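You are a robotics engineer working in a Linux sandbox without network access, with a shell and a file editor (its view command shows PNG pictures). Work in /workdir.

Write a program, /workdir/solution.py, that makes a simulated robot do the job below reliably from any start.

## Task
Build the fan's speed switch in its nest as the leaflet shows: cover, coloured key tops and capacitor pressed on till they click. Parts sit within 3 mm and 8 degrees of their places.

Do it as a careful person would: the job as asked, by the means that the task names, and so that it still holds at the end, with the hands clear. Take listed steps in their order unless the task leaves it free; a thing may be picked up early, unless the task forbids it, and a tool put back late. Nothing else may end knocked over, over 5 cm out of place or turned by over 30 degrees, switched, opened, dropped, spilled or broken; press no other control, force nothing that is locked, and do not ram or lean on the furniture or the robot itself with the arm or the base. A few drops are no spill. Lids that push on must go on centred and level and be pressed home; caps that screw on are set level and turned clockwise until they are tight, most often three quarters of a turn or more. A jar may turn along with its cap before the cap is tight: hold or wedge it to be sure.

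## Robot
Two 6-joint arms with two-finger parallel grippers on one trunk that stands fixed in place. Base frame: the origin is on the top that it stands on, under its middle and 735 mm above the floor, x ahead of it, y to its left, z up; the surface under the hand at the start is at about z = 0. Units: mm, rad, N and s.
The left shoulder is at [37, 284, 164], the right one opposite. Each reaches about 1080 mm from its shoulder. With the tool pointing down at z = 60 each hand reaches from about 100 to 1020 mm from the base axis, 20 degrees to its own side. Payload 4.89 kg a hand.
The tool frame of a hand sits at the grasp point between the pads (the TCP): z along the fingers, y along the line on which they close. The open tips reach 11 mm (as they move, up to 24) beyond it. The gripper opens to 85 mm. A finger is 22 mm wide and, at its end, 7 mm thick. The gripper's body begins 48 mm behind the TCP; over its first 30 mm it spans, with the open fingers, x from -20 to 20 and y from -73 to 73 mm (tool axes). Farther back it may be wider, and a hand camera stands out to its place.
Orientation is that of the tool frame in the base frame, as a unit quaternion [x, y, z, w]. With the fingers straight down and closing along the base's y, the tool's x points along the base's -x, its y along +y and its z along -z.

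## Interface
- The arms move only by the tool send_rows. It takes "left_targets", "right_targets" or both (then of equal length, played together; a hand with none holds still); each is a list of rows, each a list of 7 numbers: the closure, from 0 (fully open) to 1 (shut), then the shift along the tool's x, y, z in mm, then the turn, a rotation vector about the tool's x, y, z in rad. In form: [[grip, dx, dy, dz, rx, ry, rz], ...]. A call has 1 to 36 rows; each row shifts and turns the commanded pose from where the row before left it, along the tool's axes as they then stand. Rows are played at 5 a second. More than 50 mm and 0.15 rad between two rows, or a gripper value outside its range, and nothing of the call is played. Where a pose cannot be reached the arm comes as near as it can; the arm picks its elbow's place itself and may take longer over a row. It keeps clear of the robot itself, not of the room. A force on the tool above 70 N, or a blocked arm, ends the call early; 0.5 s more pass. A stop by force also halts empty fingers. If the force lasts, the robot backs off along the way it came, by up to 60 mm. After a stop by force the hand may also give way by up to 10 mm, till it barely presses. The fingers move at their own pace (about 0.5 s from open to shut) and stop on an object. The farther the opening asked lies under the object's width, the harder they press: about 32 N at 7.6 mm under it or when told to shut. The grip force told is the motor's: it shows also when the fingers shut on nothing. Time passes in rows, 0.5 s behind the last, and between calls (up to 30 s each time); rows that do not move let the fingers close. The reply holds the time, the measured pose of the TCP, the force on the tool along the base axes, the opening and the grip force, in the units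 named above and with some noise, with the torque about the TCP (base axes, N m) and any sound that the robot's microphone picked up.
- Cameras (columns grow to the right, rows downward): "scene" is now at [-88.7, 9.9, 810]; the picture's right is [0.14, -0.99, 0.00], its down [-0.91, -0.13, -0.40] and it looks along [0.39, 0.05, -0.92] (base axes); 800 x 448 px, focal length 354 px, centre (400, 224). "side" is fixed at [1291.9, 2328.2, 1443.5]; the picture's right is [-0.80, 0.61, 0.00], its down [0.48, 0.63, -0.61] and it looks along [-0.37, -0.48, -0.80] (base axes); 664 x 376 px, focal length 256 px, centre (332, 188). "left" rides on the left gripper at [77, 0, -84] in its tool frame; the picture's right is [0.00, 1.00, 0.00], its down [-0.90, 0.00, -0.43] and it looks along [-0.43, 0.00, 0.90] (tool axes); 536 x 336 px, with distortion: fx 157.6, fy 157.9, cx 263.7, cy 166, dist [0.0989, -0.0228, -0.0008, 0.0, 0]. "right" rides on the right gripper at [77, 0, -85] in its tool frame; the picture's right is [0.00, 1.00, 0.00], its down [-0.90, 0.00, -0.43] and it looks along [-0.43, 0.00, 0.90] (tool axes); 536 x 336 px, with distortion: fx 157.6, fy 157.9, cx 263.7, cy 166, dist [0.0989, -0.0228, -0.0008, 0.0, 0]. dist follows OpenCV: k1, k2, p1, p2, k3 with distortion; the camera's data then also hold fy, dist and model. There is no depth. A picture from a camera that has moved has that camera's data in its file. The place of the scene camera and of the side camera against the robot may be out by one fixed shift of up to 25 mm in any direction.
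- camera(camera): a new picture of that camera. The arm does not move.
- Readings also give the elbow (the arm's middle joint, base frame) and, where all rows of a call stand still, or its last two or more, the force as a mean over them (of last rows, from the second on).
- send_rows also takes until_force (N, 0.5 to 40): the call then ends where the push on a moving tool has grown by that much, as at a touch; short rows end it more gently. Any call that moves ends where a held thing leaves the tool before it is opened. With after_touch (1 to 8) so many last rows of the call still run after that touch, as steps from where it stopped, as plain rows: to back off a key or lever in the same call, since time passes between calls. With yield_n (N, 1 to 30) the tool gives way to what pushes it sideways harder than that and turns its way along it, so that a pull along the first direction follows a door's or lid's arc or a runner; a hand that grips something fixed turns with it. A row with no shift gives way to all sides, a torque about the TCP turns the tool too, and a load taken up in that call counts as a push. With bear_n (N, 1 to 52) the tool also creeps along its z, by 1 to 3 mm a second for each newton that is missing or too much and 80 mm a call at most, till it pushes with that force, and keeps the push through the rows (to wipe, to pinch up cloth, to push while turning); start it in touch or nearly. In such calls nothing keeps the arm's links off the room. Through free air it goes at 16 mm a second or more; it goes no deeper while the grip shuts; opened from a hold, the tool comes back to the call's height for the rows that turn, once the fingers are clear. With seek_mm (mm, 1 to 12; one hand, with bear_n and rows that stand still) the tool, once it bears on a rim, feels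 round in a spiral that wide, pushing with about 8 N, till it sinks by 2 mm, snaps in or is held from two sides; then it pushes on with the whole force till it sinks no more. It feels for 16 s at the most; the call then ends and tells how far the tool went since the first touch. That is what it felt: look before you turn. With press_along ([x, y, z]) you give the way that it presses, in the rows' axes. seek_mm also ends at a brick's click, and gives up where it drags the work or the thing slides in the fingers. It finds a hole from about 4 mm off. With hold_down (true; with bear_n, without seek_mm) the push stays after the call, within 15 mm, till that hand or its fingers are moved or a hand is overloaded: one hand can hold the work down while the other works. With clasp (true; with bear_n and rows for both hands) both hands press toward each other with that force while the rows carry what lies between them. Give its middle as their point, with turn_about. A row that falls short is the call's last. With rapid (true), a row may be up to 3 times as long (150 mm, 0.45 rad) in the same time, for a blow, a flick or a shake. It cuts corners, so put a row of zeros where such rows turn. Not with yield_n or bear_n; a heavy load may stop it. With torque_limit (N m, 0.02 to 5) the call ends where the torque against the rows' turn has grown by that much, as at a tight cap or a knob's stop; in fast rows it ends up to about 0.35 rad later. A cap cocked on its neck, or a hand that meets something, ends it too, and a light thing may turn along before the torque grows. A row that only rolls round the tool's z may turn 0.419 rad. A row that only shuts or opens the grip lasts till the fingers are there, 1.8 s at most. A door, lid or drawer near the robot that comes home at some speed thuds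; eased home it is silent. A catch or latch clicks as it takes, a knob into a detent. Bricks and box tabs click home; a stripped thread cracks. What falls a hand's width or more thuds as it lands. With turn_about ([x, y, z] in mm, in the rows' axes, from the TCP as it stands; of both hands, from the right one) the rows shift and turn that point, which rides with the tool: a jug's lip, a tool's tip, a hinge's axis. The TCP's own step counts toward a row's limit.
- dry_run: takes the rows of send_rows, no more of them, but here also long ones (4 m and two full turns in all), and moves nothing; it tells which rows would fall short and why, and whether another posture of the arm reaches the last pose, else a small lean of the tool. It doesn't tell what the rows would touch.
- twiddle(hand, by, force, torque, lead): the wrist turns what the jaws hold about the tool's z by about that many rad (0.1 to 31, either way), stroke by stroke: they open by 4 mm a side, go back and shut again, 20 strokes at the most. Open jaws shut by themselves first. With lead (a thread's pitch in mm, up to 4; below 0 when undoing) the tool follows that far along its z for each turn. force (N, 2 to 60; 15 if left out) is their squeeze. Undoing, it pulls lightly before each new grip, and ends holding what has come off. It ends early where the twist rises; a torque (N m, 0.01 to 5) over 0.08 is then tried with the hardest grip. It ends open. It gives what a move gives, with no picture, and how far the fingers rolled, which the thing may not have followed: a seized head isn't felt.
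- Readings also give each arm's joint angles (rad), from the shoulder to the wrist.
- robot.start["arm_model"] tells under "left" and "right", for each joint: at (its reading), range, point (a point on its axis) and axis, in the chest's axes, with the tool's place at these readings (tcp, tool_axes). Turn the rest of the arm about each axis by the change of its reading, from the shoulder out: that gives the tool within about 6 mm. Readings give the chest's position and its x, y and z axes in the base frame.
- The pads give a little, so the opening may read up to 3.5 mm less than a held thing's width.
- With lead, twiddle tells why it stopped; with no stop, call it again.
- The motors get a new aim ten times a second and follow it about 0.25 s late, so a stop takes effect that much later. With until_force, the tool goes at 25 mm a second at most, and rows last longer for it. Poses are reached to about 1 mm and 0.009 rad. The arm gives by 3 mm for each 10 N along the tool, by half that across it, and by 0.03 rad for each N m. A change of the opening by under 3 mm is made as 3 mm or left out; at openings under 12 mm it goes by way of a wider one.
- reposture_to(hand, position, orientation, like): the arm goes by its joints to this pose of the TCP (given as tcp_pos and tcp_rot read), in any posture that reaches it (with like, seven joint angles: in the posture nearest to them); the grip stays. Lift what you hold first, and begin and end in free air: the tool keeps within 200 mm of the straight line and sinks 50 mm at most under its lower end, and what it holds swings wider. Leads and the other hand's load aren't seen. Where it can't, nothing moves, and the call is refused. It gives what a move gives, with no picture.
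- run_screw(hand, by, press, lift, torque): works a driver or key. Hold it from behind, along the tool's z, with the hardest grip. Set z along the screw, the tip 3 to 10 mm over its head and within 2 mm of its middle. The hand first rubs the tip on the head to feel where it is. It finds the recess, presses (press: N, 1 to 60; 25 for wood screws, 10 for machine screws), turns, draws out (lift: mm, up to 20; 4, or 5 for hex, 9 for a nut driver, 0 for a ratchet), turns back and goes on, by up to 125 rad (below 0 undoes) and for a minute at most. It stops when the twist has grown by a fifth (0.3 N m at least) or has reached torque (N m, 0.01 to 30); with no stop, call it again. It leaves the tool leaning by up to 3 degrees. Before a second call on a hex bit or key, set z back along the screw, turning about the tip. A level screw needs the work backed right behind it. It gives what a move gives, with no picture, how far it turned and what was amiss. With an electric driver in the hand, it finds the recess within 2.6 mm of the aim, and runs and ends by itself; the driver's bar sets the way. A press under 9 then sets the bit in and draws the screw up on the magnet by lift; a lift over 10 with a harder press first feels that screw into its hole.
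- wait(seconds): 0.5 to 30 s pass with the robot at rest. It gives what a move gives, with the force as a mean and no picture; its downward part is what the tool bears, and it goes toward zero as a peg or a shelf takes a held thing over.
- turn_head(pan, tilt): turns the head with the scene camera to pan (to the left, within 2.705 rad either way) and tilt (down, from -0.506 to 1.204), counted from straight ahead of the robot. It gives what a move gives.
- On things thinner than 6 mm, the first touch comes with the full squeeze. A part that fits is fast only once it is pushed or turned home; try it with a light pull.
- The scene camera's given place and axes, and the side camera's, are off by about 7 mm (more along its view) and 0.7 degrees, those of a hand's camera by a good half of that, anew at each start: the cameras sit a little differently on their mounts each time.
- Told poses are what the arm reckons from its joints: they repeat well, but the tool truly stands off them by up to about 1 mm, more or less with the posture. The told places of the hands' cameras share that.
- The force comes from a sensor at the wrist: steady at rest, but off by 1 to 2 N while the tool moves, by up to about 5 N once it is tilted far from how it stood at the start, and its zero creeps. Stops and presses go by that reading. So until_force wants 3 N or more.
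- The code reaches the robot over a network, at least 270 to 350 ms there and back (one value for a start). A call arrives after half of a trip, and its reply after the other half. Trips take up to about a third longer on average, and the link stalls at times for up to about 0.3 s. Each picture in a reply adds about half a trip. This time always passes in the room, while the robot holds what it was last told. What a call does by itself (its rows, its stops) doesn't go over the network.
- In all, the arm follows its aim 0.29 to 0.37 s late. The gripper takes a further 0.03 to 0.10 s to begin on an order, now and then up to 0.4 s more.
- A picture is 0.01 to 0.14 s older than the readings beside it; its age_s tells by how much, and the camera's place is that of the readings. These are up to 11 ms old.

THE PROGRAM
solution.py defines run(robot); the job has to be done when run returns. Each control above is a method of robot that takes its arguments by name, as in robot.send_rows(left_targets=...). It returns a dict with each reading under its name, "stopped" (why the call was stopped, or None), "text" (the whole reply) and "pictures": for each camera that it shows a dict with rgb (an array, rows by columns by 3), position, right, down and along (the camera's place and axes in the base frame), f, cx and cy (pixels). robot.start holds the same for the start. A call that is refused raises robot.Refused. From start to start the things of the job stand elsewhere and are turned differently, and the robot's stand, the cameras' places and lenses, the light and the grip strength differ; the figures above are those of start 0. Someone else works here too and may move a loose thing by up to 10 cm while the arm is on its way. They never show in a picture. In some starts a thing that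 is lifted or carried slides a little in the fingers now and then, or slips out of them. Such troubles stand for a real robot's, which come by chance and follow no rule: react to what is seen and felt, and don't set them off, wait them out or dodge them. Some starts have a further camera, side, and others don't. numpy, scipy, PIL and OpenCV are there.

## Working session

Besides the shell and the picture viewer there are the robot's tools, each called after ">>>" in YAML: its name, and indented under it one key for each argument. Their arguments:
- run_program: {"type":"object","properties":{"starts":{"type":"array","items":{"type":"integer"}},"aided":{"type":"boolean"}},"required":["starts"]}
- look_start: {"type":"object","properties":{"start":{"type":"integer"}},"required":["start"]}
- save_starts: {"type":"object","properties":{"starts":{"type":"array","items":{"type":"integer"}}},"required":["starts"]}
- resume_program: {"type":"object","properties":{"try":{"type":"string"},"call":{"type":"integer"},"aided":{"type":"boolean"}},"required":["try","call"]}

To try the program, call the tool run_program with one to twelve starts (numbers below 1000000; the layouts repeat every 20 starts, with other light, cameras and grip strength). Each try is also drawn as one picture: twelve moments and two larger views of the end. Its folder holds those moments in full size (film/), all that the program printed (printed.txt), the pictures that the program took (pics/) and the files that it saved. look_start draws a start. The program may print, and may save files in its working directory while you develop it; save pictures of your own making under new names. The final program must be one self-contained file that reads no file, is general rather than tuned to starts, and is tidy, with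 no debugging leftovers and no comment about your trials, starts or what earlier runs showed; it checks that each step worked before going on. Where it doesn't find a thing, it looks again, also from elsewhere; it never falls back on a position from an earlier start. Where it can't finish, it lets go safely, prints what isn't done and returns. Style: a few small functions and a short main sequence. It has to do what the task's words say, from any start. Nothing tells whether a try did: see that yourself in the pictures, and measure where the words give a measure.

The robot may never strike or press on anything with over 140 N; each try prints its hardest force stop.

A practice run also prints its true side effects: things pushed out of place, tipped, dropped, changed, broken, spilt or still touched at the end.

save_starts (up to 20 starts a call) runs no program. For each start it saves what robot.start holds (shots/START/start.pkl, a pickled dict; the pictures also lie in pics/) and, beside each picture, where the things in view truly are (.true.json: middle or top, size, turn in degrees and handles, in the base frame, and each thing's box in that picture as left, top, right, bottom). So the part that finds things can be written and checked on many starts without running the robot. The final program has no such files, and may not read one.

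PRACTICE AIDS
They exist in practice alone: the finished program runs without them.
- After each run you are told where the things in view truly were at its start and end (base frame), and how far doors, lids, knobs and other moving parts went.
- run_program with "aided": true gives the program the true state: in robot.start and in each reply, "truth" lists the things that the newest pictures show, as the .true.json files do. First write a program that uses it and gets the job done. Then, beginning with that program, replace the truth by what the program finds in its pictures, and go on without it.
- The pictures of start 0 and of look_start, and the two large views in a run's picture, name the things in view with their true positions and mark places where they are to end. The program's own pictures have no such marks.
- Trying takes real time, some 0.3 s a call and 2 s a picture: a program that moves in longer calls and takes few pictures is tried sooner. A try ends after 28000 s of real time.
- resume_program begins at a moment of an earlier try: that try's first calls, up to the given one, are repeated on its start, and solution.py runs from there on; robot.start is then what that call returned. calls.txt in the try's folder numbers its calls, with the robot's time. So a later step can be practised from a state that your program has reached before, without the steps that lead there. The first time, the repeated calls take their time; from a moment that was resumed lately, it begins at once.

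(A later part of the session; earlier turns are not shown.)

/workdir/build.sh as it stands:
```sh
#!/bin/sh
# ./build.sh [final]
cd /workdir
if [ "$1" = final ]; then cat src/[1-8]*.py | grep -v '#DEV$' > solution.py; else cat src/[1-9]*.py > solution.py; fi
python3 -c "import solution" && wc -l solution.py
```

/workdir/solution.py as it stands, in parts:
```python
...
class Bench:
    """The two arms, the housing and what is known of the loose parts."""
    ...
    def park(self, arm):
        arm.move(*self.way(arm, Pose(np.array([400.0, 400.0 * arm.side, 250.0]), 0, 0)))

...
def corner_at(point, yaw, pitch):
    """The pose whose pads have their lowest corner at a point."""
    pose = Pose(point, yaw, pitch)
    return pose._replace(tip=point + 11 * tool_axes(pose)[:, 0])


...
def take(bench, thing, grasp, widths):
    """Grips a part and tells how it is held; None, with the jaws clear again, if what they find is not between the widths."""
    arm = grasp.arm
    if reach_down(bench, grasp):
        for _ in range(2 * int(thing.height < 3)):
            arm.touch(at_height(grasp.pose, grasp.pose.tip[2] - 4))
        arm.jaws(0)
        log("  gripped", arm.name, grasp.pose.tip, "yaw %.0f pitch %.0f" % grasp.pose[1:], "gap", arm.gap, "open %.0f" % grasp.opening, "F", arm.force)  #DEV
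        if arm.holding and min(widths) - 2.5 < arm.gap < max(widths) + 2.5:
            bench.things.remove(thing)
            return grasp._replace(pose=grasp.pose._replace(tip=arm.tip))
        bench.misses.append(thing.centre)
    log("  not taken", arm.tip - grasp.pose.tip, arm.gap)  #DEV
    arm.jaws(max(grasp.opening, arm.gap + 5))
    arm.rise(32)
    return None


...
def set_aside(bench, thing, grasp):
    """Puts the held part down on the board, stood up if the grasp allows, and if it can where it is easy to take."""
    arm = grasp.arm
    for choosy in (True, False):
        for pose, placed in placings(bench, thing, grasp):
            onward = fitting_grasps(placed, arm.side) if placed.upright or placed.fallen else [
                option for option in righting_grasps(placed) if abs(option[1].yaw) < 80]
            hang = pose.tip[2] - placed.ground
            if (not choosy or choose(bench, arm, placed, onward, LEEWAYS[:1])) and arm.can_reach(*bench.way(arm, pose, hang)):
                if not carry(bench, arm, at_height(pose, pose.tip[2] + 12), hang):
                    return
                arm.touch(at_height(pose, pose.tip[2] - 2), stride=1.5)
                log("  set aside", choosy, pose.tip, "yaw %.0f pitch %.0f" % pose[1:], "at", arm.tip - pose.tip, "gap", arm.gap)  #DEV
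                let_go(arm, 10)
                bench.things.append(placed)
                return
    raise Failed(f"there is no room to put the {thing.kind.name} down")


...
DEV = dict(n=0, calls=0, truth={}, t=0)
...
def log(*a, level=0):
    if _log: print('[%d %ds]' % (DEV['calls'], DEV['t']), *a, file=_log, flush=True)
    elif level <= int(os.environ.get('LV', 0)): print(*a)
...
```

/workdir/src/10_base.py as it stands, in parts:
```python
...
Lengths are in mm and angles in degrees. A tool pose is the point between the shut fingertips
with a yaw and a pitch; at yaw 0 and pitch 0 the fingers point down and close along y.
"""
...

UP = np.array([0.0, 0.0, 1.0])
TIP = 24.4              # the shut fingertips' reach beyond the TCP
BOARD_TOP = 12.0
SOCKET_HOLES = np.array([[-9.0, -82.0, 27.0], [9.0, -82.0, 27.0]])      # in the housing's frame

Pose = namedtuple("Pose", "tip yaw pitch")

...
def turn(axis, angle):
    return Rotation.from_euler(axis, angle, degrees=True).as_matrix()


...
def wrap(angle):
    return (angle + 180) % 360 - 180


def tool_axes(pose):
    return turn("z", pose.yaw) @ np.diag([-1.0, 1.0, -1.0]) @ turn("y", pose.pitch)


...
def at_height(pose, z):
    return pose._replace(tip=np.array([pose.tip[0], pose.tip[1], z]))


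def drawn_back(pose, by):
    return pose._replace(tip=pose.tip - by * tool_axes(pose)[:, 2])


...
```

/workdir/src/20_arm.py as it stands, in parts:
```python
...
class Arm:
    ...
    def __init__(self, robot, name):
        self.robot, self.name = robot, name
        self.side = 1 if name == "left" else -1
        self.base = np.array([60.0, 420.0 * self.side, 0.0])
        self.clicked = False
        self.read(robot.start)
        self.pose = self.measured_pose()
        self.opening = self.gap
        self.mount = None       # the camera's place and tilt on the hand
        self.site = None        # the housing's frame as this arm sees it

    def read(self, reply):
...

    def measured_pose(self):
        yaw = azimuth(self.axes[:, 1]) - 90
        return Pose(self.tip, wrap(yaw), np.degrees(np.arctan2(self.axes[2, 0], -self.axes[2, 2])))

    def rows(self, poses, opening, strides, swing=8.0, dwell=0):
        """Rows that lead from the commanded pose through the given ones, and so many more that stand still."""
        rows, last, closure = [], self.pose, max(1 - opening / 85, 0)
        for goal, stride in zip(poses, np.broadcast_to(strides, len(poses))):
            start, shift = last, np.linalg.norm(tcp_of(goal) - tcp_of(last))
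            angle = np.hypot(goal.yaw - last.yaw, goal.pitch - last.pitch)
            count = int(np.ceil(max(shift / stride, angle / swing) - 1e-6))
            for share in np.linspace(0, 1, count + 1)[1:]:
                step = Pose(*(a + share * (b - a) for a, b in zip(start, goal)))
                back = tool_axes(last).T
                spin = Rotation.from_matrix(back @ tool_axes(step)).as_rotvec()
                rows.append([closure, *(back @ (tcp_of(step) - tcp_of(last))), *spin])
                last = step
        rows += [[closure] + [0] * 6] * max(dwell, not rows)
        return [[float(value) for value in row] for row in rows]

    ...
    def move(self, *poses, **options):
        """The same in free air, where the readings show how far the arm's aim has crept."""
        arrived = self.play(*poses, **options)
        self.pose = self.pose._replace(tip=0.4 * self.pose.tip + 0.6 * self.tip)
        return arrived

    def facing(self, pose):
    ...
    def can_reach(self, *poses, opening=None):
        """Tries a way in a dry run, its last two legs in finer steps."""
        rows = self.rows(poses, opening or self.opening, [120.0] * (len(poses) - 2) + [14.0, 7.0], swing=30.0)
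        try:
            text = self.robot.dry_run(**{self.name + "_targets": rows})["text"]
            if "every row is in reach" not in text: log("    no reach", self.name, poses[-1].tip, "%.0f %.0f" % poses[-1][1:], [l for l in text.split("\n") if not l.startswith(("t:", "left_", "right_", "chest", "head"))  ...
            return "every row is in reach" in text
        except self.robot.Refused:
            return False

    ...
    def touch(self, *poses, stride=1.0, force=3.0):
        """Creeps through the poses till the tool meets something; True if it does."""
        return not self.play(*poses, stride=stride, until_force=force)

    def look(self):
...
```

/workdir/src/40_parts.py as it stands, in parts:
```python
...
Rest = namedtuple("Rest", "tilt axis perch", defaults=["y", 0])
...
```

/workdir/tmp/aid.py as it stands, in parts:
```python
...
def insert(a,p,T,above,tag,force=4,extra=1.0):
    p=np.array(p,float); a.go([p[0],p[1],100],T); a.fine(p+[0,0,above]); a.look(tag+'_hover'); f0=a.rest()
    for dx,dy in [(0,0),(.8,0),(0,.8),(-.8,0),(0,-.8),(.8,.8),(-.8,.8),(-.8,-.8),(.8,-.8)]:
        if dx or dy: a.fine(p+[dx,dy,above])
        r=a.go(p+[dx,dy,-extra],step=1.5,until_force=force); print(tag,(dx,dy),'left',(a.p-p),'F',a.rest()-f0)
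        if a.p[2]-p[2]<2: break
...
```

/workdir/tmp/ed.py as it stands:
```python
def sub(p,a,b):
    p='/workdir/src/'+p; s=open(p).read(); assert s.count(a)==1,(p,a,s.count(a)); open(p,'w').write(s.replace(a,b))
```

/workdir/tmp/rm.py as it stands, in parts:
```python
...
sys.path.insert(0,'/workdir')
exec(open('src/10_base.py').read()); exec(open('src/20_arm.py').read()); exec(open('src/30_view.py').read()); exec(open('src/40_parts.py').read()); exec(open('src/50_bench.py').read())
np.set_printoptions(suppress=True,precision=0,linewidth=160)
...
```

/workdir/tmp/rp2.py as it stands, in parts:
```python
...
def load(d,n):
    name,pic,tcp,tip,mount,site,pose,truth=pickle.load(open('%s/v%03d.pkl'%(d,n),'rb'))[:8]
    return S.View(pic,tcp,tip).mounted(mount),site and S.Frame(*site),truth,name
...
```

>>> run_program:
  starts: [127,101,103,105,108,113,111,117]
  aided: true

```text
start 127: the program ran to its end; ended at 432 s after 307 calls; force stops 1, the hardest at 70 N; side effects: none; picture: runs/027_start127/film.png
truly, at the start (base frame, mm): latch bar middle [430.0, 140.0, 19.0], turned -90.0 degrees; contact strip middle [375.0, 140.0, 19.0], turned -90.0 degrees; key plunger middle [281.0, -317.0, 29.0], turned 112.0 degrees; key spring middle [238.0, 254.0, 24.0], turned 135.0 degrees; key plunger middle [224.0, -244.0, 29.0], turned -82.0 degrees; key spring middle [243.0, 165.0, 24.0], turned -95.0 degrees; key plunger middle [298.0, -387.0, 29.0], turned -15.0 degrees; key spring middle [296.0, 353.0, 24.0], turned 145.0 degrees; red key top middle [414.0, -268.0, 19.0], turned 155.0 degrees; white key top middle [464.0, -120.0, 19.0], turned -50.0 degrees; yellow key top middle [345.0, -300.0, 19.0], turned -90.0 degrees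; green key top middle [486.0, -279.0, 19.0], turned 163.0 degrees; switch cover middle [464.0, -370.0, 25.0], turned 38.0 degrees; run capacitor middle [425.0, 303.0, 20.0], turned -28.0 degrees; speed switch leaflet middle [632.0, -50.0, 133.0], turned -90.0 degrees; switch housing middle [360.0, -70.0, 29.0], turned -90.0 degrees
truly, at the end (base frame, mm): latch bar middle [430.0, 140.0, 19.0], turned -90.0 degrees; contact strip middle [247.0, -49.0, 13.0], turned 124.0 degrees; key plunger middle [281.0, -317.0, 29.0], turned 112.0 degrees; key plunger middle [224.0, -244.0, 29.0], turned -81.0 degrees; key spring middle [243.0, 165.0, 24.0], turned -95.0 degrees; red key top middle [414.0, -268.0, 19.0], turned 155.0 degrees; white key top middle [464.0, -120.0, 19.0], turned -50.0 degrees; yellow key top middle [345.0, -300.0, 19.0], turned -90.0 degrees; green key top middle [486.0, -279.0, 19.0], turned 163.0 degrees; switch cover middle [464.0, -370.0, 25.0], turned 38.0 degrees; run capacitor middle [425.0, 303.0, 20.0], turned -31.0 degrees; switch housing middle [360.0, -70.0, 29.0], turned -90.0 degrees; speed switch board middle [360.0, -50.0, 11.0], turned -90.0 degrees; speed switch leaflet middle [639.0, -50.0, 133.0], turned -91.0 degrees
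Stopped: the contact strip could not be brought into its seat. Not fitted: contact strip, latch bar, cover
real 1160 s

start 101: the program ran to its end; ended at 789 s after 405 calls; force stops 8, the hardest at 95 N; side effects: none; picture: runs/027_start101/film.png
truly, at the start (base frame, mm): latch bar middle [430.0, 240.0, 19.0], turned -90.0 degrees; contact strip middle [375.0, 240.0, 19.0], turned -90.0 degrees; key plunger middle [185.0, -163.0, 17.0], turned 104.0 degrees; key plunger middle [295.0, -219.0, 29.0], turned -168.0 degrees; key plunger middle [241.0, -199.0, 29.0], turned -132.0 degrees; key plunger middle [277.0, -325.0, 29.0], turned -105.0 degrees; red key top middle [337.0, 226.0, 19.0], turned 101.0 degrees; white key top middle [496.0, 36.0, 19.0], turned 3.0 degrees; yellow key top middle [416.0, -313.0, 19.0], turned 13.0 degrees; green key top middle [357.0, -265.0, 19.0], turned 37.0 degrees; switch cover middle [462.0, -214.0, 25.0], turned -47.0 degrees; run capacitor middle [410.0, 433.0, 20.0], turned 95.0 degrees; speed switch leaflet middle [632.0, 50.0, 133.0], turned -90.0 degrees; speed switch board middle [360.0, 50.0, 11.0], turned -90.0 degrees
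truly, at the end (base frame, mm): latch bar middle [375.0, 51.0, 24.0], turned -89.0 degrees; contact strip middle [346.0, 51.0, 24.0], turned 90.0 degrees; key plunger middle [185.0, -163.0, 17.0], turned 104.0 degrees; key plunger middle [295.0, -219.0, 29.0], turned -168.0 degrees; key plunger middle [241.0, -199.0, 29.0], turned -132.0 degrees; key spring middle [273.0, -51.0, 24.0], turned -77.0 degrees; key plunger middle [277.0, -325.0, 29.0], turned -105.0 degrees; red key top middle [337.0, 226.0, 19.0], turned 101.0 degrees; white key top middle [496.0, 36.0, 19.0], turned 3.0 degrees; yellow key top middle [416.0, -313.0, 19.0], turned 13.0 degrees; green key top middle [357.0, -265.0, 19.0], turned 37.0 degrees; switch cover middle [296.0, -109.0, 25.0], turned -84.0 degrees; run capacitor middle [410.0, 433.0, 20.0], turned 106.0 degrees; speed switch board middle [360.0, 50.0, 11.0], turned -90.0 degrees
Stopped: the cover is nowhere to be seen. Not fitted: cover
real 2818 s

start 103: the program ran to its end; ended at 474 s after 311 calls; force stops 1, the hardest at 70 N; side effects: none; picture: runs/027_start103/film.png
truly, at the start (base frame, mm): latch bar middle [380.0, 190.0, 19.0], turned -90.0 degrees; contact strip middle [325.0, 190.0, 19.0], turned -90.0 degrees; red key top middle [404.0, -51.0, 19.0], turned -139.0 degrees; white key top middle [451.0, -33.0, 19.0], turned -55.0 degrees; switch cover middle [385.0, -220.0, 25.0], turned -90.0 degrees; speed switch leaflet middle [582.0, 0.0, 133.0], turned -90.0 degrees
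truly, at the end (base frame, mm): latch bar middle [256.0, -12.0, 13.0], turned -78.0 degrees; contact strip middle [296.0, 0.0, 24.0], turned 90.0 degrees; key plunger middle [240.0, -126.0, 29.0], turned 6.0 degrees; key plunger middle [186.0, -171.0, 29.0], turned 167.0 degrees; key spring middle [256.0, 224.0, 24.0], turned 90.0 degrees; key plunger middle [223.0, -357.0, 29.0], turned -173.0 degrees; red key top middle [404.0, -51.0, 19.0], turned -139.0 degrees; white key top middle [451.0, -33.0, 19.0], turned -55.0 degrees; yellow key top middle [341.0, -377.0, 19.0], turned 134.0 degrees; green key top middle [316.0, -261.0, 19.0], turned 150.0 degrees; switch cover middle [385.0, -220.0, 25.0], turned -90.0 degrees; run capacitor middle [324.0, 392.0, 20.0], turned -40.0 degrees
Stopped: the latch bar could not be brought into its seat. Not fitted: latch bar, cover
real 1298 s

start 105: the program ran to its end; ended at 533 s after 311 calls; force stops 2, the hardest at 80 N; side effects: none; picture: runs/027_start105/film.png
truly, at the start (base frame, mm): latch bar middle [380.0, 190.0, 19.0], turned -90.0 degrees; contact strip middle [325.0, 190.0, 19.0], turned -90.0 degrees; key plunger middle [136.0, -235.0, 17.0], turned -42.0 degrees; key plunger middle [191.0, -232.0, 29.0], turned -132.0 degrees; key plunger middle [178.0, -142.0, 29.0], turned -70.0 degrees; key plunger middle [225.0, -338.0, 29.0], turned -74.0 degrees; red key top middle [462.0, 64.0, 19.0], turned 76.0 degrees; white key top middle [409.0, -146.0, 19.0], turned -107.0 degrees; yellow key top middle [296.0, -396.0, 19.0], turned -139.0 degrees; green key top middle [283.0, -324.0, 19.0], turned -104.0 degrees; switch cover middle [372.0, -274.0, 25.0], turned -56.0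 degrees; run capacitor middle [298.0, 295.0, 20.0], turned -49.0 degrees; speed switch leaflet middle [584.0, 107.0, 133.0], turned -91.0 degrees; speed switch board middle [310.0, 0.0, 11.0], turned -90.0 degrees; switch housing middle [310.0, -20.0, 29.0], turned -90.0 degrees
truly, at the end (base frame, mm): latch bar middle [380.0, 190.0, 19.0], turned -90.0 degrees; contact strip middle [316.0, -85.0, 28.0], turned -34.0 degrees; key spring middle [206.0, 322.0, 24.0], turned 96.0 degrees; key plunger middle [136.0, -235.0, 17.0], turned -42.0 degrees; key plunger middle [190.0, -232.0, 29.0], turned -132.0 degrees; key spring middle [225.0, 200.0, 24.0], turned -90.0 degrees; key plunger middle [178.0, -142.0, 29.0], turned -70.0 degrees; key plunger middle [224.0, -338.0, 29.0], turned -74.0 degrees; red key top middle [462.0, 64.0, 19.0], turned 76.0 degrees; white key top middle [409.0, -146.0, 19.0], turned -107.0 degrees; yellow key top middle [295.0, -396.0, 19.0], turned -139.0 degrees; green key top middle [282.0, -324.0, 19.0], turned -104.0 degrees; switch cover middle [386.0, -300.0, 25.0], turned -57.0 degrees; run capacitor middle [297.0, 295.0, 20.0], turned -49.0 degrees; speed switch leaflet middle [599.0, 106.0, 133.0], turned -89.0 degrees
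Stopped: the contact strip is nowhere to be seen. Not fitted: contact strip, latch bar, cover
real 1853 s

start 108: the program ran to its end; ended at 596 s after 327 calls; force stops 2, the hardest at 92 N; side effects: none; picture: runs/027_start108/film.png
truly, at the start (base frame, mm): latch bar middle [430.0, 190.0, 19.0], turned -90.0 degrees; contact strip middle [375.0, 190.0, 19.0], turned -90.0 degrees; key plunger middle [308.0, -184.0, 29.0], turned -90.0 degrees; red key top middle [411.0, -165.0, 19.0], turned -23.0 degrees; white key top middle [487.0, -11.0, 19.0], turned 137.0 degrees; yellow key top middle [361.0, -244.0, 19.0], turned -135.0 degrees; green key top middle [502.0, -242.0, 19.0], turned 140.0 degrees; switch cover middle [487.0, -301.0, 25.0], turned 7.0 degrees; run capacitor middle [515.0, 272.0, 20.0], turned 12.0 degrees; speed switch leaflet middle [632.0, 0.0, 133.0], turned -90.0 degrees; switch housing middle [360.0, -20.0, 29.0], turned -90.0 degrees; speed switch board middle [360.0, 0.0, 11.0], turned -90.0 degrees
truly, at the end (base frame, mm): latch bar middle [375.0, 202.0, 19.0], turned -91.0 degrees; contact strip middle [291.0, -103.0, 17.0], turned -10.0 degrees; key spring middle [134.0, 293.0, 12.0], turned -88.0 degrees; key plunger middle [246.0, -170.0, 29.0], turned -91.0 degrees; key spring middle [165.0, 381.0, 17.0], turned -97.0 degrees; key spring middle [198.0, 247.0, 17.0], turned 77.0 degrees; red key top middle [349.0, -153.0, 19.0], turned -24.0 degrees; white key top middle [428.0, 0.0, 19.0], turned 136.0 degrees; yellow key top middle [297.0, -231.0, 19.0], turned -136.0 degrees; green key top middle [438.0, -232.0, 19.0], turned 139.0 degrees; switch cover middle [434.0, -321.0,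 25.0], turned 3.0 degrees; run capacitor middle [462.0, 282.0, 20.0], turned 11.0 degrees; switch housing middle [301.0, -6.0, 29.0], turned -92.0 degrees
Stopped: the contact strip could not be brought into its seat. Not fitted: contact strip, latch bar, cover
real 1897 s

start 113: the program ran to its end; ended at 1069 s after 546 calls; force stops 7, the hardest at 80 N; side effects: ks board is still touched; picture: runs/027_start113/film.png
truly, at the start (base frame, mm): latch bar middle [430.0, 240.0, 19.0], turned -90.0 degrees; contact strip middle [375.0, 240.0, 19.0], turned -90.0 degrees; key plunger middle [232.0, -116.0, 29.0], turned 30.0 degrees; key plunger middle [299.0, -300.0, 29.0], turned -38.0 degrees; key plunger middle [252.0, -192.0, 29.0], turned -45.0 degrees; key plunger middle [222.0, -313.0, 29.0], turned 9.0 degrees; red key top middle [464.0, 39.0, 19.0], turned 173.0 degrees; white key top middle [458.0, 116.0, 19.0], turned 103.0 degrees; yellow key top middle [509.0, -196.0, 19.0], turned 67.0 degrees; green key top middle [474.0, -265.0, 19.0], turned 57.0 degrees; switch cover middle [410.0, -260.0, 25.0], turned -93.0 degrees; run capacitor middle [448.0, 361.0, 20.0], turned 180.0 degrees; speed switch leaflet middle [632.0, 50.0, 133.0], turned -90.0 degrees
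truly, at the end (base frame, mm): latch bar middle [430.0, 239.0, 19.0], turned -90.0 degrees; contact strip middle [479.0, -78.0, 13.0], turned 124.0 degrees; key plunger middle [232.0, -117.0, 29.0], turned 30.0 degrees; key spring middle [249.0, 322.0, 24.0], turned 65.0 degrees; key plunger middle [320.0, -351.0, 19.0], turned -69.0 degrees; key spring middle [285.0, -66.0, 24.0], turned 87.0 degrees; key plunger middle [252.0, -193.0, 29.0], turned -45.0 degrees; key spring middle [291.0, 223.0, 24.0], turned -142.0 degrees; red key top middle [464.0, 38.0, 19.0], turned 173.0 degrees; white key top middle [458.0, 115.0, 19.0], turned 103.0 degrees; yellow key top middle [509.0, -197.0, 19.0], turned 67.0 degrees; green key top middle [474.0, -266.0, 19.0], turned 57.0 degrees; switch cover middle [431.0, -262.0, 25.0], turned -74.0 degrees; run capacitor middle [448.0, 360.0, 20.0], turned -103.0 degrees; switch housing middle [360.0, 29.0, 29.0], turned -90.0 degrees; speed switch board middle [360.0, 49.0, 11.0], turned -90.0 degrees
Stopped: the contact strip could not be brought into its seat. Not fitted: contact strip, latch bar, cover
real 3657 s

start 111: the program ran to its end; ended at 591 s after 362 calls; force stops 1, the hardest at 70 N; side effects: none; picture: runs/027_start111/film.png
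truly, at the start (base frame, mm): latch bar middle [430.0, 190.0, 19.0], turned -90.0 degrees; contact strip middle [375.0, 190.0, 19.0], turned -90.0 degrees; key plunger middle [236.0, -163.0, 29.0], turned 29.0 degrees; key plunger middle [304.0, -369.0, 29.0], turned -64.0 degrees; key plunger middle [188.0, -213.0, 17.0], turned -169.0 degrees; key plunger middle [215.0, -298.0, 29.0], turned -28.0 degrees; red key top middle [464.0, -55.0, 19.0], turned -107.0 degrees; white key top middle [435.0, -175.0, 19.0], turned 128.0 degrees; yellow key top middle [483.0, -229.0, 19.0], turned -84.0 degrees; green key top middle [514.0, -280.0, 19.0], turned 120.0 degrees; switch cover middle [393.0, -365.0, 25.0], turned 155.0 degrees; run capacitor middle [326.0, 336.0, 20.0], turned -150.0 degrees; speed switch leaflet middle [632.0, 0.0, 133.0], turned -90.0 degrees; switch housing middle [360.0, -20.0, 29.0], turned -90.0 degrees; speed switch board middle [360.0, 0.0, 11.0], turned -90.0 degrees
truly, at the end (base frame, mm): latch bar middle [288.0, -39.0, 13.0], turned -69.0 degrees; contact strip middle [346.0, -1.0, 24.0], turned -90.0 degrees; key plunger middle [236.0, -163.0, 29.0], turned 29.0 degrees; key plunger middle [304.0, -369.0, 29.0], turned -64.0 degrees; key spring middle [310.0, 288.0, 24.0], turned 79.0 degrees; red key top middle [464.0, -55.0, 19.0], turned -107.0 degrees; white key top middle [435.0, -175.0, 19.0], turned 128.0 degrees; yellow key top middle [483.0, -229.0, 19.0], turned -84.0 degrees; green key top middle [514.0, -280.0, 19.0], turned 120.0 degrees; switch cover middle [393.0, -365.0, 25.0], turned 155.0 degrees; run capacitor middle [326.0, 336.0, 20.0], turned -150.0 degrees; switch housing middle [361.0, -20.0, 29.0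], turned -90.0 degrees; speed switch board middle [360.0, 0.0, 11.0], turned -90.0 degrees
Stopped: the latch bar could not be brought into its seat. Not fitted: latch bar, cover
real 1533 s

start 117: the program ran to its end; ended at 439 s after 294 calls; force stops 1, the hardest at 70 N; side effects: none; picture: runs/027_start117/film.png
truly, at the start (base frame, mm): latch bar middle [430.0, 240.0, 19.0], turned -90.0 degrees; contact strip middle [375.0, 240.0, 19.0], turned -90.0 degrees; key plunger middle [216.0, -75.0, 29.0], turned 28.0 degrees; key plunger middle [231.0, -177.0, 29.0], turned -25.0 degrees; key plunger middle [294.0, -317.0, 29.0], turned 109.0 degrees; key plunger middle [228.0, -286.0, 29.0], turned 57.0 degrees; red key top middle [489.0, -68.0, 19.0], turned 53.0 degrees; white key top middle [467.0, 9.0, 19.0], turned 95.0 degrees; yellow key top middle [438.0, -285.0, 19.0], turned 76.0 degrees; green key top middle [331.0, -340.0, 19.0], turned 177.0 degrees; switch cover middle [461.0, -192.0, 25.0], turned -176.0 degrees; run capacitor middle [317.0, 343.0, 20.0], turned 70.0 degrees; speed switch leaflet middle [632.0, 50.0, 133.0], turned -90.0 degrees; switch housing middle [360.0, 30.0, 29.0], turned -90.0 degrees; speed switch board middle [360.0, 50.0, 11.0], turned -90.0 degrees
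truly, at the end (base frame, mm): latch bar middle [430.0, 240.0, 19.0], turned -90.0 degrees; contact strip middle [294.0, 46.0, 13.0], turned -77.0 degrees; key plunger middle [216.0, -75.0, 29.0], turned 28.0 degrees; key plunger middle [231.0, -177.0, 29.0], turned -25.0 degrees; key spring middle [275.0, 250.0, 24.0], turned -90.0 degrees; key plunger middle [294.0, -317.0, 29.0], turned 109.0 degrees; key plunger middle [228.0, -286.0, 29.0], turned 57.0 degrees; red key top middle [489.0, -68.0, 19.0], turned 53.0 degrees; white key top middle [467.0, 9.0, 19.0], turned 95.0 degrees; yellow key top middle [438.0, -285.0, 19.0], turned 76.0 degrees; green key top middle [331.0, -340.0, 19.0], turned 177.0 degrees; switch cover middle [461.0, -192.0, 25.0], turned -176.0 degrees; run capacitor middle [317.0, 343.0, 20.0], turned 71.0 degrees; switch housing middle [360.0, 30.0, 29.0], turned -90.0 degrees; speed switch board middle [360.0, 50.0, 11.0], turned -90.0 degrees
Stopped: the contact strip could not be brought into its seat. Not fitted: contact strip, latch bar, cover
real 1195 s
```

```bash
cd /workdir; cat > sh <<'E'
#!/bin/sh
# ./sh run from n
K=0 W=${W:-150} ./lg runs/$1 | grep -v "no reach\|survey\|END\| site \|agreeing\|in hand\| down \| press " | sed 's/Rest(tilt=\(-\?[0-9]*\), axis=.\(.\)., perch=\([0-9]*\))/\2\1+\3/; s/ (the readings.*//; s/; the commanded.*//; s/the force on the tool passed its limit/FORCE/' | tail -n +${2:-1} | head -${3:-30}
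E
chmod +x sh; for s in 117 127; do echo == $s; ./sh 027_start$s 3 26; done
```

```text
== 117
[124 189s]   SABOTAGE 16 [343.4 209.4 123.3] 4
[142 212s] contact strip y90+0 [348.  213.6  13.1] 165.4 l 0.89 ERR [-0.   0.6  0.1] tilt 90
[148 226s]   gripped left [357.  248.2  15.4] yaw -105 pitch 12 gap 13.6 open 28 F [ 0.3 -1.1  3.2]
[149 227s]     >> ['stopped in row 4 (left hand): the held thing left the tool
[150 228s]   DROPPED at [367.3 222.2 114.5]
[168 252s] contact strip y90+0 [359.2 205.6  13.1] 170.0 l 0.90 ERR [0.2 0.6 0.1] tilt 90
[174 266s]   gripped left [365.4 240.8  15.4] yaw -100 pitch 12 gap 13.9 open 28 F [0.  0.  1.7]
[175 270s]     >> ['left hand out of reach, approached as far as the arm can: row 15 (row 15: joint 3 at its end (1 is at the shoulder); short by 22.0
[176 272s]     >> ['right hand out of reach, approached as far as the arm can: row 5 (row 5: the arm would meet the other arm; short by 30.0 mm and 0.
[177 273s]     >> ['right hand out of reach, approached as far as the arm can: row 1 (row 1: the arm would meet the other arm; short by 4.0 mm and 0.0
[178 274s]   handover 13.9 0.0 [-14.2  35.8 -29.6] [  -2.4 -245.2   -9.1] [ 0.5  1.8 -3.1] [ 0.  -2.  -1.1]
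[180 277s]     >> ['right hand out of reach, approached as far as the arm can: row 2 (row 2: the arm would meet the other arm; short by 19.0 mm and 0.
[181 280s]     >> ["right hand out of reach, approached as far as the arm can: row 9 (row 9: the arm would meet the robot's body; short by 10.0 mm and
[184 284s]     >> ['stopped in row 14 (left hand): FORCE at 70 N
[185 285s]   DROPPED at [282.2  78.3  14. ]
[203 302s] contact strip y90+0 [292.   43.5  13.1] 18.8 l 0.90 ERR [ 0.  -0.5  0.1] tilt 90
[207 313s]   not taken [3.2 0.5 0.5] 22.0
[216 326s] contact strip y90+0 [291.8  43.7  13.1] 18.9 l 0.90 ERR [-0.2 -0.3  0.1] tilt 90
[219 332s]   not taken [ 3.   0.3 -0.1] 18.8
[228 341s] contact strip y90+0 [292.1  44.2  13.1] 19.0 l 0.90 ERR [0.1 0.2 0.1] tilt 90
[231 347s]   not taken [3.1 1.3 0. ] 28.1
[240 356s] contact strip y90+0 [292.1  44.2  13.1] 19.1 l 0.91 ERR [0.1 0.2 0.1] tilt 90
[246 370s]   gripped left [299.7  22.2  19.1] yaw 109 pitch 30 gap 0.0 open 19 F [-2.2  0.4  3.8]
[246 370s]   not taken [2.1 0.5 0.7] 0.0
[255 383s] contact strip y90+0 [294.5  45.   13.1] 22.8 l 0.90 ERR [ 0.5 -0.   0.1] tilt 90
[259 392s]   not taken [3.4 0.6 0.7] 18.8
== 127
[124 194s]   SABOTAGE 16 [366.9 114.3 125.8] 3
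[142 215s] contact strip y90+0 [399.4 106.3  12.7] 174.8 l 0.90 ERR [ 0.4  0.3 -0.3] tilt 90
[148 229s]   gripped left [396.2  72.2  15. ] yaw -95 pitch 12 gap 14.1 open 22 F [ 0.6 -0.8 -0.1]
[149 233s]     >> ['left hand out of reach, approached as far as the arm can: row 13 (row 13: joint 3 at its end (1 is at the shoulder); short by 16.0
[150 234s]   DROPPED at [436.8  18.1 251.6]
[168 256s] contact strip y90+0 [488.8  58.9  12.7] 100.0 l 0.86 ERR [ 2.8 -0.1 -0.3] tilt 90
[174 268s]   gripped left [516.6  63.8  15. ] yaw 10 pitch 12 gap 14.1 open 22 F [-0.7  0.1  0.3]
[175 272s]     >> ['left hand out of reach, approached as far as the arm can: row 12 (row 12: joint 3 at its end (1 is at the shoulder); short by 7.0 
[176 274s]     >> ['right hand out of reach, approached as far as the arm can: row 7 (row 7: the arm would meet the other arm; short by 38.0 mm and 0.
[178 281s]   handover 14.1 0.0 [ 20.   20.7 -66.3] [  0.9 -96.1  10.4] [ 3.  -2.2 -3.3] [-3.7 -0.4 -1.8]
[180 284s]     >> ['right hand out of reach, approached as far as the arm can: row 6 (row 6: joint 3 at its end (1 is at the shoulder); short by 21.0 
[181 288s]     >> ["right hand out of reach, approached as far as the arm can: row 12 (row 12: the arm would meet the robot's body; short by 32.0 mm a
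[184 293s]     >> ['stopped in row 14 (left hand): FORCE at 70 N
[187 298s]   set aside True [270.6 -76.8  13.2] yaw -67 pitch 12 at [-0.7 -1.7  9.7] gap 2.1
[196 306s] contact strip y90+0 [246.7 -49.5  12.7] 35.2 l 0.88 ERR [ 0.7 -0.5 -0.3] tilt 90
[199 313s]   not taken [6.1 4.6 2.7] 27.9
[208 321s] contact strip y90+0 [247.4 -49.1  12.7] 34.3 l 0.88 ERR [ 0.4 -0.1 -0.3] tilt 90
[212 329s]   not taken [6.5 5.3 3.8] 27.9
[221 337s] contact strip y90+0 [247.1 -49.   12.7] 34.3 l 0.88 ERR [ 0.1  0.  -0.3] tilt 90
[225 344s]   not taken [5.7 5.8 4.2] 27.9
[234 353s] contact strip y90+0 [247.6 -48.5  12.7] 34.2 l 0.87 ERR [ 0.6  0.5 -0.3] tilt 90
[238 360s]   not taken [5.3 5.  3.8] 27.9
[247 369s] contact strip y90+0 [247.4 -48.9  12.7] 34.3 l 0.88 ERR [ 0.4  0.1 -0.3] tilt 90
[254 378s]   not taken [6.6 4.8 3.7] 27.9
[263 386s] contact strip y90+0 [247.3 -49.4  12.7] 34.1 l 0.88 ERR [ 0.3 -0.4 -0.3] tilt 90
[272 397s]   not taken [6.1 5.3 3.5] 27.9
```

```bash
cd /workdir
cp src/98_test.py tmp/98_sabotage.py; python3 - <<'E'
import sys,re; sys.path.insert(0,'tmp')
from ed import sub
B='10_base.py'
sub(B,'''with a yaw and a pitch; at yaw 0 and pitch 0 the fingers point down and close along y.''','''with a yaw, a pitch and a roll; where these are 0 the fingers point down and close along y.''')
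sub(B,'Pose = namedtuple("Pose", "tip yaw pitch")','Pose = namedtuple("Pose", "tip yaw pitch roll", defaults=[0.0])')
sub(B,'UP = np.array([0.0, 0.0, 1.0])\n','UP = np.array([0.0, 0.0, 1.0])\nDOWNWARD = np.diag([-1.0, 1.0, -1.0])       # the axes of a tool that points down\n')
sub(B,'turn("z", pose.yaw) @ np.diag([-1.0, 1.0, -1.0]) @ turn("y", pose.pitch)','turn("z", pose.yaw) @ DOWNWARD @ turn("x", pose.roll) @ turn("y", pose.pitch)')
A='20_arm.py'
s=open('src/'+A).read()
a=s.index('    def measured_pose'); b=s.index('    def rows(')
s=s[:a]+'''    def measured_pose(self, near_yaw=0.0):
        spin, roll, pitch = Rotation.from_matrix(DOWNWARD @ self.axes).as_euler("ZXY", degrees=True)
        return Pose(self.tip, near_yaw + wrap(-spin - near_yaw), pitch, roll)

'''+s[b:]
open('src/'+A,'w').write(s)
sub(A,'angle = np.hypot(goal.yaw - last.yaw, goal.pitch - last.pitch)','angle = np.linalg.norm(np.subtract(goal[1:], last[1:]))')
sub(A,'''                pose = self.measured_pose()
                turned = pose._replace(yaw=self.pose.yaw + wrap(pose.yaw - self.pose.yaw))
                self.pose = turned if poses[-1][1:] != self.pose[1:] else self.pose._replace(tip=self.tip)
''','''                turning = poses[-1][1:] != self.pose[1:]
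                self.pose = self.measured_pose((self.pose.yaw + poses[-1].yaw) / 2) if turning else self.pose._replace(tip=self.tip)
''')
sub(A,'''        self.pose = self.pose._replace(tip=0.4 * self.pose.tip + 0.6 * self.tip)
        return arrived
''','''        if np.linalg.norm(tool_axes(self.pose) - self.axes) > 0.04:
            log("    RESYNC", self.pose, self.measured_pose(self.pose.yaw))  #DEV
            self.pose, arrived = self.measured_pose(self.pose.yaw), False
        self.pose = self.pose._replace(tip=0.4 * self.pose.tip + 0.6 * self.tip)
        return arrived
''')
E
sed -i 's/% poses\[-1\]\[1:\]/% poses[-1][1:3]/; s/% grasp.pose\[1:\]/% grasp.pose[1:3]/; s/% pose\[1:\]/% pose[1:3]/' src/*.py
cat > tmp/drift.py <<'E'
import sys,glob,pickle; sys.path.insert(0,'/workdir')
from solution import *
for d in sorted(glob.glob('runs/024_*')):
    e=[]
    for f in sorted(glob.glob(d+'/v*.pkl'))[::3]:
        name,pic,tcp,tip,mount,site,pose,truth=pickle.load(open(f,'rb'))
        z=(tip-tcp)/TIP; A=tool_axes(Pose(*pose)); y=np.array(pic['right'])
        e.append([np.degrees(np.linalg.norm(z-A[:,2])), np.degrees(np.linalg.norm(y-A[:,1]))])
    e=np.array(e); print(d[-3:], e.max(0), e[-1], np.median(e,0))
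E
cat > src/98_test.py <<'E'


def run(robot):
    bench = Bench(robot)
    for arm in bench.arms:
        arm.move(at_height(arm.pose, 310)); bench.park(arm)
    for giver, taker in (bench.arms, bench.arms[::-1]):
        for x, z in ((450, 200), (380, 160), (520, 260)):
            meet = np.array([x, 0.0, z])
            offer = corner_at(meet - [22, 0, 0], 0, 30)
            offer = Pose(meet - [22, 0, 0], 0, 30, 45 * giver.side)
            offer = offer._replace(tip=offer.tip + 11 * tool_axes(offer)[:, 0])
            accept = Pose(meet, 0, 0, 45 * taker.side)
            giver.opening = 14; taker.opening = 18
            ok = giver.can_reach(drawn_back(offer, 80), offer)
            log(giver.name, x, z, 'offer', ok, tool_axes(offer)[:, 2])
            if not ok: continue
            giver.move(drawn_back(offer, 80), offer)
            ok = taker.can_reach(drawn_back(accept, 120), drawn_back(accept, 40), accept)
            log('  accept', ok, giver.tip - offer.tip, giver.force)
            if ok:
                taker.move(drawn_back(accept, 120), drawn_back(accept, 40))
                log('  touch', taker.touch(accept, stride=6, force=6), taker.tip - accept.tip, taker.force, giver.force)
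                if x == 450: robot.camera(camera='scene'); taker.look()
                giver.move(drawn_back(offer, 120), stride=20)
            bench.park(giver); bench.park(taker)
E
./build.sh; python3 tmp/drift.py; python3 -c "
from solution import *
print(tool_axes(Pose(0,0,0,45)).round(2))"
```

```text
1211 solution.py
118 [0.6 0.5] [0.2 0.2] [0.2 0.2]
119 [0.8 0.5] [0.1 0.2] [0.3 0.3]
120 [0.5 0.5] [0.2 0.1] [0.2 0.2]
127 [0.5 0.4] [0.3 0.2] [0.2 0.1]
128 [0.8 0.8] [0.3 0.3] [0.3 0.3]
129 [0.5 0.4] [0.  0.2] [0.2 0.2]
142 [0.5 0.5] [0.5 0.5] [0.2 0.2]
143 [0.6 0.5] [0.2 0.2] [0.2 0.2]
144 [0.7 0.6] [0.3 0.5] [0.3 0.2]
146 [0.5 0.4] [0.2 0.1] [0.3 0.2]
155 [0.5 0.5] [0.1 0.2] [0.2 0.2]
162 [0.6 0.6] [0.5 0.5] [0.2 0.3]
[[-1.   0.   0. ]
 [ 0.   0.7 -0.7]
 [ 0.  -0.7 -0.7]]
```

```bash
cd /workdir; sed -i 's/self.axes) > 0.04:/self.axes) > 0.06:/' src/20_arm.py; ./build.sh
```

```text
1211 solution.py
```

>>> run_program:
  starts: [16]

```text
start 16: the program ran to its end; ended at 42 s after 24 calls; force stops 0; side effects: none; picture: runs/028_start16/film.png
truly, at the start (base frame, mm): latch bar middle [430.0, 240.0, 19.0], turned -90.0 degrees; contact strip middle [375.0, 240.0, 19.0], turned -90.0 degrees; key plunger middle [307.0, -119.0, 29.0], turned 167.0 degrees; red key top middle [375.0, -120.0, 19.0], turned 35.0 degrees; white key top middle [460.0, 86.0, 19.0], turned 102.0 degrees; yellow key top middle [356.0, -253.0, 19.0], turned 73.0 degrees; green key top middle [354.0, -305.0, 19.0], turned -150.0 degrees; switch cover middle [455.0, -251.0, 25.0], turned -162.0 degrees; run capacitor middle [321.0, 235.0, 20.0], turned 35.0 degrees; speed switch leaflet middle [636.0, 41.0, 133.0], turned -90.0 degrees; switch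 housing middle [360.0, 30.0, 29.0], turned -90.0 degrees; speed switch board middle [360.0, 50.0, 11.0], turned -90.0 degrees
truly, at the end (base frame, mm): latch bar middle [430.0, 240.0, 19.0], turned -90.0 degrees; contact strip middle [375.0, 240.0, 19.0], turned -90.0 degrees; key plunger middle [294.0, -164.0, 29.0], turned -37.0 degrees; key plunger middle [307.0, -119.0, 29.0], turned 167.0 degrees; key spring middle [297.0, -25.0, 24.0], turned 0.0 degrees; key plunger middle [223.0, -157.0, 29.0], turned -58.0 degrees; key plunger middle [271.0, -232.0, 29.0], turned 11.0 degrees; red key top middle [375.0, -120.0, 19.0], turned 35.0 degrees; white key top middle [460.0, 86.0, 19.0], turned 102.0 degrees; yellow key top middle [356.0, -253.0, 19.0], turned 73.0 degrees; green key top middle [354.0, -305.0, 19.0], turned -150.0 degrees; switch cover middle [455.0, -251.0, 25.0], turned -162.0 degrees; run capacitor middle [321.0, 235.0, 20.0], turned 35.0 degrees; speed switch board middle [360.0, 50.0, 11.0], turned -90.0 degrees
real 70 s
```

```bash
cd /workdir; cat runs/028_*/log.txt | cut -c1-330; ls runs/028_*/pics
```

```text
[5 6s] left 450 200 offer False [-0.5 -0.6 -0.6]
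[6 6s] left 380 160 offer True [-0.5 -0.6 -0.6]
[8 10s]   accept True [-0.3  0.1  0.4] [1.  0.7 0.6]
[10 16s]   touch False [-0.3  0.6 -0.3] [-0.2  1.9  0.8] [1.  0.7 0.6]
[14 24s] left 520 260 offer False [-0.5 -0.6 -0.6]
[15 24s] right 450 200 offer False [-0.5  0.6 -0.6]
[16 24s] right 380 160 offer True [-0.5  0.6 -0.6]
[18 28s]   accept True [-0.4 -0.1  0.1] [-0.5  1.8  1.5]
[20 33s]   touch False [ 0.2 -0.2  0.5] [-0.1  0.4  1.9] [-0.5  1.8  1.5]
[24 41s] right 520 260 offer False [-0.5  0.6 -0.6]
000_left.json
000_left.png
000_right.json
000_right.png
000_scene.json
000_scene.png
000_side.json
000_side.png
```

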